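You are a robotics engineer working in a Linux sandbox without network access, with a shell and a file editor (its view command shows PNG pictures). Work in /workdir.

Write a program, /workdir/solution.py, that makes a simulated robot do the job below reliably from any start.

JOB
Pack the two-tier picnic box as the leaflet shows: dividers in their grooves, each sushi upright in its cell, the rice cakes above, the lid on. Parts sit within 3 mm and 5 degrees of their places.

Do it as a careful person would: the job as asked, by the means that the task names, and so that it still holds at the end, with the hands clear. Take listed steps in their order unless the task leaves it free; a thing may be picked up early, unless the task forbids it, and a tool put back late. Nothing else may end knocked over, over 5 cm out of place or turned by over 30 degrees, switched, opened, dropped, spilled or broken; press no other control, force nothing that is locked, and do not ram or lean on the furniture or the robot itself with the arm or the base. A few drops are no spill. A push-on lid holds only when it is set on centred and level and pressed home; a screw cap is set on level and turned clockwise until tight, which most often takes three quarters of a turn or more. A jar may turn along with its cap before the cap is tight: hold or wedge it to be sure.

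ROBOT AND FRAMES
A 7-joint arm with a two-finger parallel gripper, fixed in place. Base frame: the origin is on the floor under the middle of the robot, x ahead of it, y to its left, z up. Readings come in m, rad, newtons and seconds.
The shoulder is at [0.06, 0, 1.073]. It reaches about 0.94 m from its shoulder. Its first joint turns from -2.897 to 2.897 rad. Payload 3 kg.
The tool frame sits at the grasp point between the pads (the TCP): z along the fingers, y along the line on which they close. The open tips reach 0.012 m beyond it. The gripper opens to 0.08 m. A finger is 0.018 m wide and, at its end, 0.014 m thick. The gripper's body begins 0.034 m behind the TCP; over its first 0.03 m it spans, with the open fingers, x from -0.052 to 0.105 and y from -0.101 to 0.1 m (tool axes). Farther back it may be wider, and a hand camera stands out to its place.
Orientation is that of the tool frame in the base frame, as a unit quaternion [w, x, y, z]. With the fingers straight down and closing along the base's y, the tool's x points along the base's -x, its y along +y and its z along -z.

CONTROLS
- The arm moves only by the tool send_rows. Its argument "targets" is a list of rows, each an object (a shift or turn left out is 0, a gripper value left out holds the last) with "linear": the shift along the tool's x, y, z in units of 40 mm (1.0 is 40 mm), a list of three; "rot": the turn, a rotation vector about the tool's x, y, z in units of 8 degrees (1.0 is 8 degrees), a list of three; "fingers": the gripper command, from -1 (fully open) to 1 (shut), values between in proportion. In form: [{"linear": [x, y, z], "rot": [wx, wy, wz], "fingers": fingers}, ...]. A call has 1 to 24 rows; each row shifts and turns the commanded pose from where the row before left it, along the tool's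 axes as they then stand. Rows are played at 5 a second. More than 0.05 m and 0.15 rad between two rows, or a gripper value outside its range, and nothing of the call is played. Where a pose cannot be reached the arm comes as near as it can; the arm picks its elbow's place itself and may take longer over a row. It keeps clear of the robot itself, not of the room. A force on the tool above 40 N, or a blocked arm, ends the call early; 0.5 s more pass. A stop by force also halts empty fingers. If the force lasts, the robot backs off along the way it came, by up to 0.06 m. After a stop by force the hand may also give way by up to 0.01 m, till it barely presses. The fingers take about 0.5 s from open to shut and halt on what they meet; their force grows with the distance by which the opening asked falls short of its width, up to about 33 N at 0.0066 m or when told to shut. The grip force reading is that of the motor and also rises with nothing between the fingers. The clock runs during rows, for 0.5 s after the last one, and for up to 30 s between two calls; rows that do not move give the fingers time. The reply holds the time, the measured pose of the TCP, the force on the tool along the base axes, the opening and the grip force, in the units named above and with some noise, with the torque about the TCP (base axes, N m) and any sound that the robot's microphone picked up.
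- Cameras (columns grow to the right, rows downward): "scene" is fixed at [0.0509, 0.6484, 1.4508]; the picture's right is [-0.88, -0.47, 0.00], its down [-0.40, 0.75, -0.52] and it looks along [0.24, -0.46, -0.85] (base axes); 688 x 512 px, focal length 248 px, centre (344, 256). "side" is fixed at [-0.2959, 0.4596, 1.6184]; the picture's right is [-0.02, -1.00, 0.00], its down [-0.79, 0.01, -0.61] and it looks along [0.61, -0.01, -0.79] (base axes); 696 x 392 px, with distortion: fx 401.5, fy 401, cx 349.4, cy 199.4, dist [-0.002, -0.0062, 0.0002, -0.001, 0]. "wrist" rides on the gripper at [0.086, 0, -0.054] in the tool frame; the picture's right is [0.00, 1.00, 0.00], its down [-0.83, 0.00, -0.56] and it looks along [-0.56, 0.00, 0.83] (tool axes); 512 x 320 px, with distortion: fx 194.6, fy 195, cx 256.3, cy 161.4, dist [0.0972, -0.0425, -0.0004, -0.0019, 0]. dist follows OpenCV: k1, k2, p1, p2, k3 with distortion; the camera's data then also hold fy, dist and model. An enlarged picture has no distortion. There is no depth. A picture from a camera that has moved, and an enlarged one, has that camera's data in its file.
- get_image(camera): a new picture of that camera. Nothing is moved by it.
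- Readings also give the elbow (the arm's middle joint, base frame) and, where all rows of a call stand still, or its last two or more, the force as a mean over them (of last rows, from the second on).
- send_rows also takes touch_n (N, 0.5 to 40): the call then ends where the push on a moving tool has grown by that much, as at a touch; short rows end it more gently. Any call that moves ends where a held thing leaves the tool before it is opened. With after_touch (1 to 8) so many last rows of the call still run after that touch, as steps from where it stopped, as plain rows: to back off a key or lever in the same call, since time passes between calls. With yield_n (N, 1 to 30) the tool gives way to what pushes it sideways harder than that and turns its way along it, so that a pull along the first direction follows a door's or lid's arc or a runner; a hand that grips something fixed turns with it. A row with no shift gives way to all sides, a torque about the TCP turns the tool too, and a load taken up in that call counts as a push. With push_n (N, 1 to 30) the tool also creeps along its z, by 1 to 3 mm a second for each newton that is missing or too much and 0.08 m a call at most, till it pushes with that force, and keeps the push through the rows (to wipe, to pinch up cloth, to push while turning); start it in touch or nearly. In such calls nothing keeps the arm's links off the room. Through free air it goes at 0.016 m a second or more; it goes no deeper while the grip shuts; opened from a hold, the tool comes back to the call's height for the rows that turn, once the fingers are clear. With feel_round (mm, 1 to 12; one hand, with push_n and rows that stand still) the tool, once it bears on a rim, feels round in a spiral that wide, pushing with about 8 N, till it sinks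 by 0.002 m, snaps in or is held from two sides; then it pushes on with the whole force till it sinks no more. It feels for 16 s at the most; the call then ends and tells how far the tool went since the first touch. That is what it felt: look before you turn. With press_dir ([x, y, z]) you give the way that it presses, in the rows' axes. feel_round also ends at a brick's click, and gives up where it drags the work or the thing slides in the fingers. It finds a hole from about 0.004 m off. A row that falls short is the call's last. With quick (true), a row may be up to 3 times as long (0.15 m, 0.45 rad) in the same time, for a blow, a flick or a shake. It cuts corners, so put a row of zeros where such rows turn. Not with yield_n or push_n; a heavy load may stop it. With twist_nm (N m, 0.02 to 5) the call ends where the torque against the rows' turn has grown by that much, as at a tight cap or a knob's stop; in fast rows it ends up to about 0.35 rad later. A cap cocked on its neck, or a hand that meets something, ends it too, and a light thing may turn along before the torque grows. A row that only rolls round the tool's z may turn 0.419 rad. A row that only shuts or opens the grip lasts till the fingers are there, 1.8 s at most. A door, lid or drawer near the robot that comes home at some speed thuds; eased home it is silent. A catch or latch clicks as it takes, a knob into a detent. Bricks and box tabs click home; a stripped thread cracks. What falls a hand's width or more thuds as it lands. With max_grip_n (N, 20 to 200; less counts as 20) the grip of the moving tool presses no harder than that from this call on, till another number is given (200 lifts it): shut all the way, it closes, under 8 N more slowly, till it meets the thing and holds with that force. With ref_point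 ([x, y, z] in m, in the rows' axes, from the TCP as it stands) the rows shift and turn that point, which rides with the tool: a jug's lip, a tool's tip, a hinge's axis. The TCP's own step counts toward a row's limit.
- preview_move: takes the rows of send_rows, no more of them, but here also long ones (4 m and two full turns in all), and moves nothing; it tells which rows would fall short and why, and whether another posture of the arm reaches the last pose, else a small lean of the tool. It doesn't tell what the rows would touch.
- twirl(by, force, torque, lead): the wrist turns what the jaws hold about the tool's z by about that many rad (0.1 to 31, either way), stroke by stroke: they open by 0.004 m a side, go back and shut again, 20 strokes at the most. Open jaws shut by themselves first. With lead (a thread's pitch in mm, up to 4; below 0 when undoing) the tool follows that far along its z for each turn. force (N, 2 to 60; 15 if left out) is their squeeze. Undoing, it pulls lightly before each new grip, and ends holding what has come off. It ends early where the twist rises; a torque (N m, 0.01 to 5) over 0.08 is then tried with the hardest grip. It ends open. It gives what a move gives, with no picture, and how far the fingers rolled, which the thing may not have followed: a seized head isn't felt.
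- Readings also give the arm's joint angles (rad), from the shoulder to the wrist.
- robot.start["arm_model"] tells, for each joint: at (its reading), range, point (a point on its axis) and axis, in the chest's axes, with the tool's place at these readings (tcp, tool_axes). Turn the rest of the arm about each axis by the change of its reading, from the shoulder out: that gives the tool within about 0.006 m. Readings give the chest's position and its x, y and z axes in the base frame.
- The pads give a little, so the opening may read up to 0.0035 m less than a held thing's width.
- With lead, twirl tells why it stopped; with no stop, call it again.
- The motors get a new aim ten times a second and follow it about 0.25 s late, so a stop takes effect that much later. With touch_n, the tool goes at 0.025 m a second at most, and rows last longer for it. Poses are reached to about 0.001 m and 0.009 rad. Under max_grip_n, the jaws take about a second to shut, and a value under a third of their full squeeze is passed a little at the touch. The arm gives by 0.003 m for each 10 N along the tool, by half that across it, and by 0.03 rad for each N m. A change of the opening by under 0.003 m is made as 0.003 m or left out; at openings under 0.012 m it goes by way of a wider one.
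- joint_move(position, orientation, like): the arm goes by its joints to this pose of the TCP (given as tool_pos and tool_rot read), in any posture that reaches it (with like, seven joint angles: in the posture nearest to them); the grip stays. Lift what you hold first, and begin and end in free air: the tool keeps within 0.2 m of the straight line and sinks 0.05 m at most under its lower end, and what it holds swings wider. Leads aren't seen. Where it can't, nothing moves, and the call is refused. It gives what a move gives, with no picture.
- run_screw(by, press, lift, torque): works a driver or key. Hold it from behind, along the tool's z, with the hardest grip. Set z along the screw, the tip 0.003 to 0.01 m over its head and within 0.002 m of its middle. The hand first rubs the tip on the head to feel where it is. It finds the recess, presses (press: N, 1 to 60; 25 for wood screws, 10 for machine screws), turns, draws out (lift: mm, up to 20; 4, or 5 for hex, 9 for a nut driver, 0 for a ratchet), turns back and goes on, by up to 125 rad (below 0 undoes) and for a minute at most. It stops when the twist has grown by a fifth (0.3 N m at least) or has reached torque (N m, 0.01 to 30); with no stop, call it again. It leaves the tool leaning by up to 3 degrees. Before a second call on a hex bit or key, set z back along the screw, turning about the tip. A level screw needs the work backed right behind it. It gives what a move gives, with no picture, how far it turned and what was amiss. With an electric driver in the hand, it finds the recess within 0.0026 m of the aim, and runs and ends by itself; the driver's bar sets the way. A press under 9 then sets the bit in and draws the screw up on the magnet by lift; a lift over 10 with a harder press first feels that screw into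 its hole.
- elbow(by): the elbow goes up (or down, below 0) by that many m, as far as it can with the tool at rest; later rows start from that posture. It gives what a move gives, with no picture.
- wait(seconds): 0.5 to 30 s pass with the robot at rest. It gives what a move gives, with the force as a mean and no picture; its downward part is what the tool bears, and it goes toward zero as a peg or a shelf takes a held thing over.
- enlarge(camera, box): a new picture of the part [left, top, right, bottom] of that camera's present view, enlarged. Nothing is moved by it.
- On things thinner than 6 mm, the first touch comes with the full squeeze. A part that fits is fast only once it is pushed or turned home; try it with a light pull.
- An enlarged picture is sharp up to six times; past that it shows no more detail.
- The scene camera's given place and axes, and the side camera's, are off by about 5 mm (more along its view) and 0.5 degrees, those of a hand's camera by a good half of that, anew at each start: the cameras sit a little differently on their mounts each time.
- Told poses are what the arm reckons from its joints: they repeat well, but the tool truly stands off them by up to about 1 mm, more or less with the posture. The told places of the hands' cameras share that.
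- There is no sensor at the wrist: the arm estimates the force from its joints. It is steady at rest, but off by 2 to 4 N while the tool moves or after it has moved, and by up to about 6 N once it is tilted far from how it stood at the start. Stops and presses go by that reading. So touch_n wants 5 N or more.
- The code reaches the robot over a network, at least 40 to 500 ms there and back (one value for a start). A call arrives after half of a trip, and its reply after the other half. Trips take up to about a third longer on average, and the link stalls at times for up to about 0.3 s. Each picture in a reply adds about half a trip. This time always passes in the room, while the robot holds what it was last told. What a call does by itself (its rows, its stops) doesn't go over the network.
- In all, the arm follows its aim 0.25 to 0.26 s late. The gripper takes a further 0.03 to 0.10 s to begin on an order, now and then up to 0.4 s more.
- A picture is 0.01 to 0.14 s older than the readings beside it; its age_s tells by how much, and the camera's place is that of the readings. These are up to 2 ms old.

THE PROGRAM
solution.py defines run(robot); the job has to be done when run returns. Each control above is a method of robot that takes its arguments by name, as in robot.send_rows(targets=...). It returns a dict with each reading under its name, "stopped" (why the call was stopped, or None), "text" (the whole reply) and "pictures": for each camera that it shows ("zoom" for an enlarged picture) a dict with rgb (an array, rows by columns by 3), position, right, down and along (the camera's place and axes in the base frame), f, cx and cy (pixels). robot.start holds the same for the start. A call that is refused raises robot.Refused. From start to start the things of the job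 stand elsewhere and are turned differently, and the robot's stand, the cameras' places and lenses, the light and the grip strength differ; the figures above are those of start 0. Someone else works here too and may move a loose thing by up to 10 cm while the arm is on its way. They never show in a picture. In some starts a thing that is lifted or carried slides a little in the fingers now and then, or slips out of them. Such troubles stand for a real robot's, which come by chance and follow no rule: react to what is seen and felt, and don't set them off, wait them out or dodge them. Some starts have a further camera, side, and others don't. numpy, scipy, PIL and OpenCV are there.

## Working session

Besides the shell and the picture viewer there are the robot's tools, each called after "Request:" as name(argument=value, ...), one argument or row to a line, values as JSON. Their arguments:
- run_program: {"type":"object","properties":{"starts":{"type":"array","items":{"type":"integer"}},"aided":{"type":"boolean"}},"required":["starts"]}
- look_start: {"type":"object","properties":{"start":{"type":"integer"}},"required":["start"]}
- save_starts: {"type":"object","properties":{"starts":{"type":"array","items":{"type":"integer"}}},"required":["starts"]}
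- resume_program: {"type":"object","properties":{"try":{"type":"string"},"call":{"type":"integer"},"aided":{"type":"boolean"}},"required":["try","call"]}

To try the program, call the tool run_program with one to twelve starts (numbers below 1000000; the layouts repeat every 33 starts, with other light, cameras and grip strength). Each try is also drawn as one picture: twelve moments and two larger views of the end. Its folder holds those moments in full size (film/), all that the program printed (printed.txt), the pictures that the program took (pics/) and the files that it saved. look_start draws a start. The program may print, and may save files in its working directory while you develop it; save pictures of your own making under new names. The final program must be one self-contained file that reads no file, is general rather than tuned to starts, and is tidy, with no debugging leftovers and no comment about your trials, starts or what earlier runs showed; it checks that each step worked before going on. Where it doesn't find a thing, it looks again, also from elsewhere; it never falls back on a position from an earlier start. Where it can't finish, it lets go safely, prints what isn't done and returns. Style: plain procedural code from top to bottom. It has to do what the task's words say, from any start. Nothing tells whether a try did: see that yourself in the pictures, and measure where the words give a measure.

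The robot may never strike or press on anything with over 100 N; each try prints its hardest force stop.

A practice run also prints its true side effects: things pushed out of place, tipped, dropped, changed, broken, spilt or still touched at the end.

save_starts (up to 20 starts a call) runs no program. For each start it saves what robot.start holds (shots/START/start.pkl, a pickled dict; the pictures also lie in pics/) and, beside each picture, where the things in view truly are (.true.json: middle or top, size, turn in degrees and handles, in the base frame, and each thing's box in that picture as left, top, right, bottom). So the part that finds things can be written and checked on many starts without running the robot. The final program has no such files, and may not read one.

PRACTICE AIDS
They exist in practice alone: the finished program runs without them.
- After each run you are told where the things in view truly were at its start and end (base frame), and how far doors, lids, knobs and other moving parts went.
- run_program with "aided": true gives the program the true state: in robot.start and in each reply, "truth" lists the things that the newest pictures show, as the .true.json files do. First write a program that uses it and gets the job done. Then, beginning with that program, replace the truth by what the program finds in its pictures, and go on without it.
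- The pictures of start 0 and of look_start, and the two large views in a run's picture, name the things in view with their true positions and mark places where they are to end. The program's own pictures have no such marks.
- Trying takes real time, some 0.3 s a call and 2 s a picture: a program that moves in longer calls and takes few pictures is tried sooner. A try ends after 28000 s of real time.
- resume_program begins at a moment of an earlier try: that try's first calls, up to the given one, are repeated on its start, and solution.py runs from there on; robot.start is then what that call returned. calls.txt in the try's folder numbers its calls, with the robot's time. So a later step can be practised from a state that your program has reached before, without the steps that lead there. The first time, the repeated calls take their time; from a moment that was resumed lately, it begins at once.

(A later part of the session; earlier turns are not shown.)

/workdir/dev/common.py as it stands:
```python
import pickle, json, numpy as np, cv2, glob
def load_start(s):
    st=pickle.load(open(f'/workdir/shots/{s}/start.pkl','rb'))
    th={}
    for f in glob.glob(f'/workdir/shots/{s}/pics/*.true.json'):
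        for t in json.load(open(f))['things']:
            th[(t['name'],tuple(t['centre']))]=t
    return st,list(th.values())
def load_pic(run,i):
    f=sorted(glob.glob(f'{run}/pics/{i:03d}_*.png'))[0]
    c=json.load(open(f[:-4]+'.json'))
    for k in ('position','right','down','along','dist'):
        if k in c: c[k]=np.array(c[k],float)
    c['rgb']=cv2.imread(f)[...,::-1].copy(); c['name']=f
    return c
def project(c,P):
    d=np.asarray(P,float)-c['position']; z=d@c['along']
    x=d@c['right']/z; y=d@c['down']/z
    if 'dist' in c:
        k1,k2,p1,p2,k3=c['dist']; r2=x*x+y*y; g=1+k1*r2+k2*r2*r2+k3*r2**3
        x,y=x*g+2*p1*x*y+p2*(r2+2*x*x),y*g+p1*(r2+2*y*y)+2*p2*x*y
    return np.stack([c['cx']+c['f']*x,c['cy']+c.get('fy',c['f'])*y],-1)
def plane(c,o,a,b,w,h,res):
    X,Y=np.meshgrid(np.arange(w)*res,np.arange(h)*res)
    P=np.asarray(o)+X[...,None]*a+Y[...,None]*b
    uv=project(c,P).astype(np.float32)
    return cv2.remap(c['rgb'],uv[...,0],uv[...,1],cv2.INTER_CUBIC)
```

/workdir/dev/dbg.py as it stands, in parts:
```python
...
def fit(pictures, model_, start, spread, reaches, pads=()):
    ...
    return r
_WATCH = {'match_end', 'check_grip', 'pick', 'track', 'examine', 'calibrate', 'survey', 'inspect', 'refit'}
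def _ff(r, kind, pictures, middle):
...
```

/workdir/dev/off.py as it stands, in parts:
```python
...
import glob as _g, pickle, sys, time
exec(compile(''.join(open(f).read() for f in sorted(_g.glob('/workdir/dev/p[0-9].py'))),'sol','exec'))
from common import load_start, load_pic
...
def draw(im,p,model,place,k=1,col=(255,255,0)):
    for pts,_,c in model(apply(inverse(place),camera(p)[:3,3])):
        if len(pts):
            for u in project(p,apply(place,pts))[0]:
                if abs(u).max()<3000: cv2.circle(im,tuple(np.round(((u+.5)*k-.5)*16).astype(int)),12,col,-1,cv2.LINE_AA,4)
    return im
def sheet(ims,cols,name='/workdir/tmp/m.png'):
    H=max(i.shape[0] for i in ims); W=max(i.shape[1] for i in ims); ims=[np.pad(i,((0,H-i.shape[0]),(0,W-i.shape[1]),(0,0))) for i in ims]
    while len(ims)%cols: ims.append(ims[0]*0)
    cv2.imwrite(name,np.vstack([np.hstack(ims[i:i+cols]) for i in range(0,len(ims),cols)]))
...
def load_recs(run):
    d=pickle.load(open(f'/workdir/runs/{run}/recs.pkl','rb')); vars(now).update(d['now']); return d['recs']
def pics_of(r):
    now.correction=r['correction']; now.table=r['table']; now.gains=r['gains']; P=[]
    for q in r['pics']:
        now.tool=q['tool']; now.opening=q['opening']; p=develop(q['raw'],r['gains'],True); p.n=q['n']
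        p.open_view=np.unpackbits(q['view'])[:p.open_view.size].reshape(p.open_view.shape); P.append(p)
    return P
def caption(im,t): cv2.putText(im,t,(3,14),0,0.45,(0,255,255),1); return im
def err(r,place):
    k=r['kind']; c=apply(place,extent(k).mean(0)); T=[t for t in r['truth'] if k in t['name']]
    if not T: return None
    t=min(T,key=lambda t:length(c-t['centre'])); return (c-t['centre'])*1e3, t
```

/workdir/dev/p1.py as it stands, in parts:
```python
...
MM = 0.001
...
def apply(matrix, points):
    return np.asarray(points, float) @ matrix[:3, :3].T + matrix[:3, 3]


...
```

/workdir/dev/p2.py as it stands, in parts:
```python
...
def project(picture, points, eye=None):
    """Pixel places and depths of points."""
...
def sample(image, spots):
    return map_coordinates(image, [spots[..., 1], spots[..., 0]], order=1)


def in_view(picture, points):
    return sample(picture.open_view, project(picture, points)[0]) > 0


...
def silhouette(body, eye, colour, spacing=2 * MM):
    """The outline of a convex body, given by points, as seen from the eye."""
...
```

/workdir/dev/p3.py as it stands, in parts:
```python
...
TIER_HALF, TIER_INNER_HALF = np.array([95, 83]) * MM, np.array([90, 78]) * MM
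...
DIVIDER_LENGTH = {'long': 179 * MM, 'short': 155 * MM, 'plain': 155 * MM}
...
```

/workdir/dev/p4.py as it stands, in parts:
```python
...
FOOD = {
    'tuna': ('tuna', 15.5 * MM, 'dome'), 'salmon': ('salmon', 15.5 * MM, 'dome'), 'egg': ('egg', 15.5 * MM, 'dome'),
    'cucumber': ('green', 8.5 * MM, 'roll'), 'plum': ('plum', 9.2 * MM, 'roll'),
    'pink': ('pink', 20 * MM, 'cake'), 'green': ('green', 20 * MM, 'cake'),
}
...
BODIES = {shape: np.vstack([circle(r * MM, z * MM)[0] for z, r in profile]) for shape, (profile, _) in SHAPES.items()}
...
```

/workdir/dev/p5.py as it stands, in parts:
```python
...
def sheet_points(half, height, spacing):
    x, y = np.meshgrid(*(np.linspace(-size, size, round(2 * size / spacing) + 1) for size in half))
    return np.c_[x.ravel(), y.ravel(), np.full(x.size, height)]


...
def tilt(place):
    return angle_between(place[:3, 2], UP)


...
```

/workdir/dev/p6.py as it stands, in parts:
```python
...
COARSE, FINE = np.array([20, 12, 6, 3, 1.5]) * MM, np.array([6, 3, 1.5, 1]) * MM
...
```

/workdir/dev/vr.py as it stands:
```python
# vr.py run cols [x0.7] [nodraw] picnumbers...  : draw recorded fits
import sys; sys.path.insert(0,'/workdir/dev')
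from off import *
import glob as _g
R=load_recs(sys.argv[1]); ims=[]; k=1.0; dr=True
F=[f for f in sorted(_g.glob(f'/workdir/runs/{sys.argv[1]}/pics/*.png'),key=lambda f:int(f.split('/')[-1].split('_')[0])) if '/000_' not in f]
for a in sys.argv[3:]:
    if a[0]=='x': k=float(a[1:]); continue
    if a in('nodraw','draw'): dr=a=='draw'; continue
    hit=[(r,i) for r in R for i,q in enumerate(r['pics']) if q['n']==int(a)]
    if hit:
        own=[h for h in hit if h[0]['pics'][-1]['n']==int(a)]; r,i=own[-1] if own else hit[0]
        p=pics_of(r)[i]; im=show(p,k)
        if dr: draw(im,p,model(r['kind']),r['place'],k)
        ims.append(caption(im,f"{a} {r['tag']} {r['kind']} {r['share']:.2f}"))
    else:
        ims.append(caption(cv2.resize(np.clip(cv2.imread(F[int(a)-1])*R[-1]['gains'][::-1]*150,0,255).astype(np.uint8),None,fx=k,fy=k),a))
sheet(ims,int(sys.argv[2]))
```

```bash
cd /workdir
python3 dev/vr.py 020_start42 3 nodraw 92 93 96 97 98 99
```

```text
(no output)
```

View /workdir/tmp/m.png

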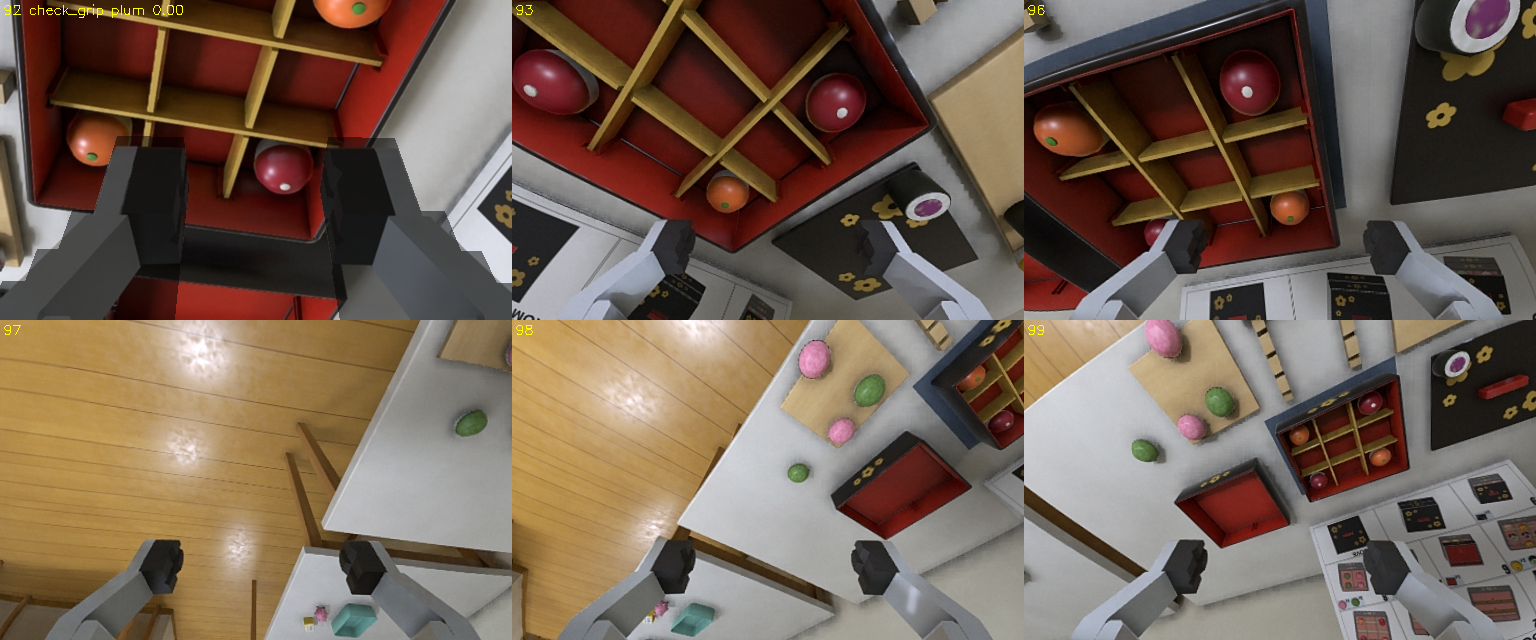

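```bash
cd /workdir && cat > tmp/t31.py <<'E'
import sys; sys.path.insert(0,'/workdir/dev')
from off import *
import glob,os
def st(p,pts):
    ok=in_view(p,pts)
    if ok.sum()<8: return None
    sp=project(p,pts[ok])[0]; return np.c_[[sample(p.rgb[...,c],sp) for c in range(3)]].T
def hs(a):
    if not a: return '-'
    a=np.vstack(a).astype(np.float32); h=cv2.cvtColor(a[None],cv2.COLOR_RGB2HSV)[0]; h[:,0]=(h[:,0]+120)%360-120
    q=np.percentile(h,[15,50,85],axis=0); return f'h{q[0,0]:.0f}/{q[1,0]:.0f}/{q[2,0]:.0f} s{q[0,1]:.2f}/{q[2,1]:.2f} v{q[1,2]:.2f}'
for run in sorted(glob.glob('runs/01[04-7]_*')+glob.glob('runs/02[01]_*')):
    if not os.path.exists(run+'/recs.pkl'): continue
    R=load_recs(run[5:]); D={k:[] for k in ('tuna','red','salmon','egg','gold')}
    for r in R:
        if r['share']<0.7: continue
        if r['tag']=='food' and r['kind'] in D and tilt(r['place'])<0.2 and len(D[r['kind']])<4:
            for p in pics_of(r):
                b=BODIES['dome']; b=b[(b[:,2]>21*MM)&(b[:,2]<27.5*MM)]; x=st(p,apply(r['place'],b))
                if x is not None: D[r['kind']].append(x)
        if r['tag']=='calibrate':
            for p in pics_of(r):
                x=st(p,apply(r['place'],sheet_points(TIER_INNER_HALF-5*MM,49*MM,10*MM)))
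                if x is not None: D['red'].append(x)
        if r['tag']=='examine' and r['kind'] in DIVIDER_LENGTH and len(D['gold'])<2:
            p=pics_of(r)[0]; x=st(p,apply(r['place'],np.vstack([sheet_points([20*MM,0.001],z*MM,2*MM) for z in (14,18,23)])))
            if x is not None: D['gold'].append(x)
    if D['tuna'] or D['egg']: print(run[5:].replace('start',''),*[f'{k[:2]} {hs(v)} |' for k,v in D.items()])
E
python3 tmp/t31.py
```

```text
010_1 tu h-7/-2/3 s0.53/0.70 v0.64 | re h3/5/7 s0.78/0.93 v0.64 | sa h19/20/21 s0.58/0.75 v1.10 | eg h42/44/46 s0.65/0.80 v0.92 | go h43/44/45 s0.52/0.59 v1.02 |
010_4 tu h-6/-3/1 s0.50/0.67 v0.72 | re h2/5/6 s0.74/0.92 v0.67 | sa h18/20/21 s0.58/0.75 v1.18 | eg h43/44/46 s0.66/0.80 v1.02 | go h42/44/45 s0.51/0.58 v1.16 |
015_16 tu h-4/-1/3 s0.46/0.68 v0.57 | re h4/5/6 s0.77/0.94 v0.60 | sa h18/20/21 s0.61/0.77 v0.96 | eg - | go h42/43/44 s0.54/0.59 v0.92 |
015_2 tu h-8/-4/1 s0.48/0.71 v0.75 | re h3/5/6 s0.76/0.92 v0.75 | sa h18/20/21 s0.58/0.75 v1.20 | eg - | go h42/44/45 s0.52/0.58 v1.31 |
016_37 tu h-5/-2/2 s0.48/0.67 v0.68 | re h3/5/6 s0.72/0.92 v0.69 | sa h19/20/21 s0.58/0.74 v1.09 | eg h43/46/47 s0.62/0.78 v1.11 | go - |
016_45 tu h-6/-3/2 s0.44/0.68 v0.69 | re h4/5/7 s0.75/0.91 v0.68 | sa h18/20/21 s0.57/0.76 v0.95 | eg h42/43/45 s0.64/0.80 v0.89 | go - |
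016_46 tu h-7/-5/1 s0.51/0.70 v0.87 | re h4/5/6 s0.76/0.93 v0.73 | sa h20/21/22 s0.56/0.74 v1.03 | eg h43/45/46 s0.66/0.79 v0.96 | go - |
017_16 tu h-4/-1/3 s0.44/0.68 v0.54 | re h4/5/6 s0.77/0.94 v0.65 | sa h19/20/21 s0.58/0.76 v1.00 | eg h43/44/46 s0.59/0.80 v1.06 | go - |
017_2 tu h-8/-5/-0 s0.51/0.70 v0.85 | re h3/5/6 s0.76/0.92 v0.75 | sa h18/20/21 s0.58/0.75 v1.19 | eg h43/45/47 s0.63/0.79 v1.32 | go - |
017_42 tu h-8/-4/1 s0.50/0.69 v0.84 | re h3/5/6 s0.76/0.93 v0.74 | sa h18/19/20 s0.57/0.74 v1.06 | eg h43/45/46 s0.63/0.79 v1.17 | go - |
017_46 tu h-7/-5/1 s0.51/0.69 v0.90 | re h4/5/6 s0.76/0.92 v0.74 | sa h20/21/22 s0.55/0.74 v1.12 | eg h44/45/46 s0.62/0.79 v1.01 | go - |
020_42 tu h-8/-5/-0 s0.51/0.69 v0.93 | re h3/5/6 s0.76/0.92 v0.75 | sa h18/19/20 s0.57/0.74 v1.09 | eg - | go h42/43/44 s0.50/0.58 v1.07 |
020_6 tu h-9/-5/2 s0.43/0.66 v0.95 | re h4/5/6 s0.67/0.89 v0.86 | sa h19/20/22 s0.54/0.71 v1.21 | eg h45/46/47 s0.60/0.76 v1.21 | go h44/46/54 s0.44/0.53 v1.33 |
020_8 tu h-6/-3/1 s0.47/0.68 v0.74 | re h4/5/6 s0.75/0.92 v0.71 | sa h19/21/23 s0.54/0.73 v1.17 | eg h42/45/48 s0.58/0.78 v1.04 | go h42/44/45 s0.52/0.58 v1.06 |
021_13 tu - | re h4/5/6 s0.75/0.92 v0.74 | sa h20/21/22 s0.60/0.74 v1.09 | eg h42/44/46 s0.64/0.78 v0.94 | go - |
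021_9 tu h-7/-5/0 s0.49/0.72 v0.84 | re h3/5/6 s0.76/0.93 v0.71 | sa h19/20/20 s0.56/0.76 v0.87 | eg h43/44/46 s0.62/0.79 v1.03 | go - |
```

```bash
cd /workdir && grep "fit.* \(pink\|green\)" runs/020_start8/log.txt | cut -c9-100 | sed -n 7,19p; python3 dev/vr.py 020_start8 4 x0.75 174 175 177 179 181 184 188 190 197 199 59 68
```

```text
c572 p175]   fit_food -> pink 0.75 [777.6 152.6 748.9] y1.7 t6.1  (0.5s)
c574 p176]   fit pick pink share 0.93 d[ 0.  0. -0.] r[-0.  0. -0.] 
c574 p176]   fit pick pink share 0.68 d[-0.1  0.4 -0.2] r[0. 0. 0.] 
c582 p177]   fit check_grip pink share 0.44 d[-0.6 -0.  -4.1] r[ 0.  10.7  0. ] 
c587 p179]   fit check_grip pink share 0.81 d[0.4 0.2 3.1] r[-0.  -5.1 -0. ] 
c598 p181]   fit inspect pink share 0.85 d[-1.5  0.8  0. ] r[ 0. -0.  0.] 
c604 p184]   fit_food -> green 0.93 [715.5  45.6 748.8] y-0.0 t0.0  (0.1s)
c606 p185]   fit pick green share 0.97 d[-0.  0. -0.] r[-0.  0. -0.] 
c606 p185]   fit pick green share 0.80 d[ 0.3  0.7 -0.2] r[ 0.  0. -0.] 
c612 p186]   fit check_grip green share 0.94 d[ 0.3 -0.1 -0.2] r[ 0.   0.5 -0. ] 
c616 p188]   fit check_grip green share 0.85 d[-0.5 -0.1 -1.2] r[0.  3.2 0. ] 
c629 p190]   fit inspect green share 0.52 d[-2.3 -4.5 -0. ] r[ 0.  0. -0.] 
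c634 p193]   fit_food -> green 0.91 [866.3  40.1 739. ] y0.0 t0.0  (0.1s)
```

View /workdir/tmp/m.png

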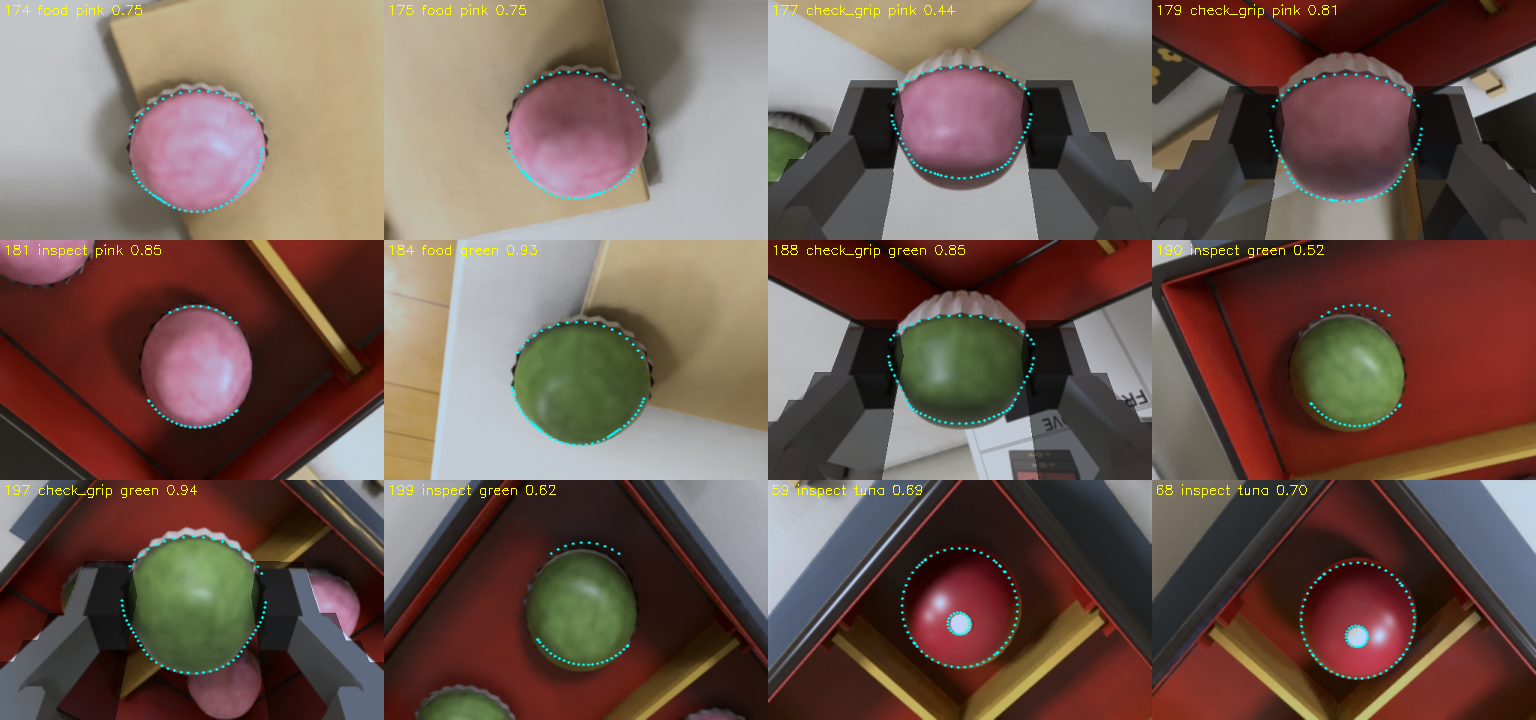

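```bash
cd /workdir && cat > tmp/t32.py <<'E'
import sys; sys.path.insert(0,'/workdir/dev')
from off import *
def pale(p): p.maps['pale']=(1.0*np.log((p.rgb[...,1]+p.rgb[...,2]+0.04)/(p.rgb[...,0]+0.1))).astype(np.float32)
ims=[]
for run in ['020_start8','020_start6','020_start42']:
    R=load_recs(run)
    for r in R:
        if r['tag']=='inspect' and r['kind'] in FOOD:
            p=pics_of(r)[0]; pale(p); k=r['kind']; sh=FOOD[k][2]
            m=lambda eye:[silhouette(BODIES[sh],eye,'pale',1.5*MM)]
            pl,s=fit([p],m,r['start'],[10*MM,10*MM,0,0,0,0],np.r_[8*MM,FINE])
            e0=err(r,r['place']); e1=err(r,pl)
            print(run[4:],p.n,k,f"old {r['share']:.2f} new {s:.2f}",np.round((pl-r['place'])[:2,3]*1e3,1),*( [np.round(e0[0][:2],1),np.round(e1[0][:2],1)] if e0 else []))
            if run!='020_start42':
                g=np.clip(p.maps['pale']*90+130,0,255).astype(np.uint8); im=cv2.resize(cv2.cvtColor(g,cv2.COLOR_GRAY2BGR),None,fx=.6,fy=.6); ims.append(caption(draw(im,p,m,pl,.6)[:,40:-40].copy(),f'{p.n} {k}'))
sheet(ims,7)
E
python3 tmp/t32.py
```

```text
start8 59 tuna old 0.69 new 0.83 [0.9 0.7] [ 0.  -0.6] [1.  0.2]
start8 68 tuna old 0.70 new 0.46 [-2.1 -2.1] [-0.3 -2.3] [-2.4 -4.4]
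start8 82 salmon old 0.79 new 0.55 [0.6 0.1] [-1.1 -2.7] [-0.5 -2.6]
start8 97 salmon old 0.66 new 0.93 [0.3 0.8] [-1.2 -1.5] [-0.9 -0.7]
start8 107 plum old 0.71 new 0.86 [-0.1  0. ]
start8 116 cucumber old 0.80 new 0.77 [ 0.2 -0. ] [-1.1 -2.3] [-0.9 -2.3]
start8 130 cucumber old 0.78 new 0.96 [0.  0.1] [-0.7 -2.6] [-0.7 -2.5]
start8 140 egg old 0.77 new 0.72 [-0.1 -1.1] [-0.7 -2. ] [-0.7 -3.1]
start8 149 egg old 0.81 new 0.74 [0.2 0. ] [ 0.2 -0.6] [ 0.4 -0.6]
start8 172 pink old 0.71 new 0.69 [-0.2  0.7]
start8 181 pink old 0.85 new 0.78 [ 0.1 -0.4]
start8 190 green old 0.52 new 0.86 [1.4 3.8]
start8 199 green old 0.62 new 0.77 [1.5 2.4]
start6 67 tuna old 0.71 new 0.48 [-0.3 -0.2] [-1.5 -0.1] [-1.8 -0.3]
start6 76 tuna old 0.78 new 0.84 [0.5 1.3] [-0.7 -0.6] [-0.2  0.7]
start6 85 salmon old 0.51 new 0.84 [-0.5  0.6] [-1.  -1.6] [-1.4 -0.9]
start6 94 salmon old 0.76 new 0.91 [0.3 0. ] [ 0.2 -1.8] [ 0.5 -1.7]
start6 103 plum old 0.70 new 0.95 [0.3 0.2]
start6 112 cucumber old 0.82 new 0.70 [-0.4  0.1] [-0.3 -0.6] [-0.7 -0.6]
start6 121 cucumber old 0.84 new 0.50 [1.9 0.3] [ 0.3 -0.1] [2.2 0.2]
start6 130 egg old 0.82 new 0.70 [-0.1 -0.3] [-0.6  0.2] [-0.8 -0.1]
start6 139 egg old 0.77 new 0.77 [-0.1 -0.5] [ 0.2 -1.1] [ 0.1 -1.6]
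start6 162 pink old 0.81 new 0.78 [0.1 0.5]
start6 176 pink old 0.77 new 0.77 [-0.   0.8]
start6 185 green old 0.74 new 0.91 [1.7 2.6]
start6 194 green old 0.68 new 0.88 [0.9 0.4]
start42 59 tuna old 0.87 new 0.76 [1.6 0.4] [0.2 0.9] [1.7 1.3]
start42 68 tuna old 0.84 new 0.46 [-1.5  0.1] [0.5 0.4] [-1.   0.4]
start42 77 salmon old 0.81 new 0.88 [0.  0.1] [ 0.4 -0.9] [ 0.4 -0.8]
start42 86 salmon old 0.28 new 0.94 [-0.5 -1.1] [1.5 1.6] [0.9 0.5]
```

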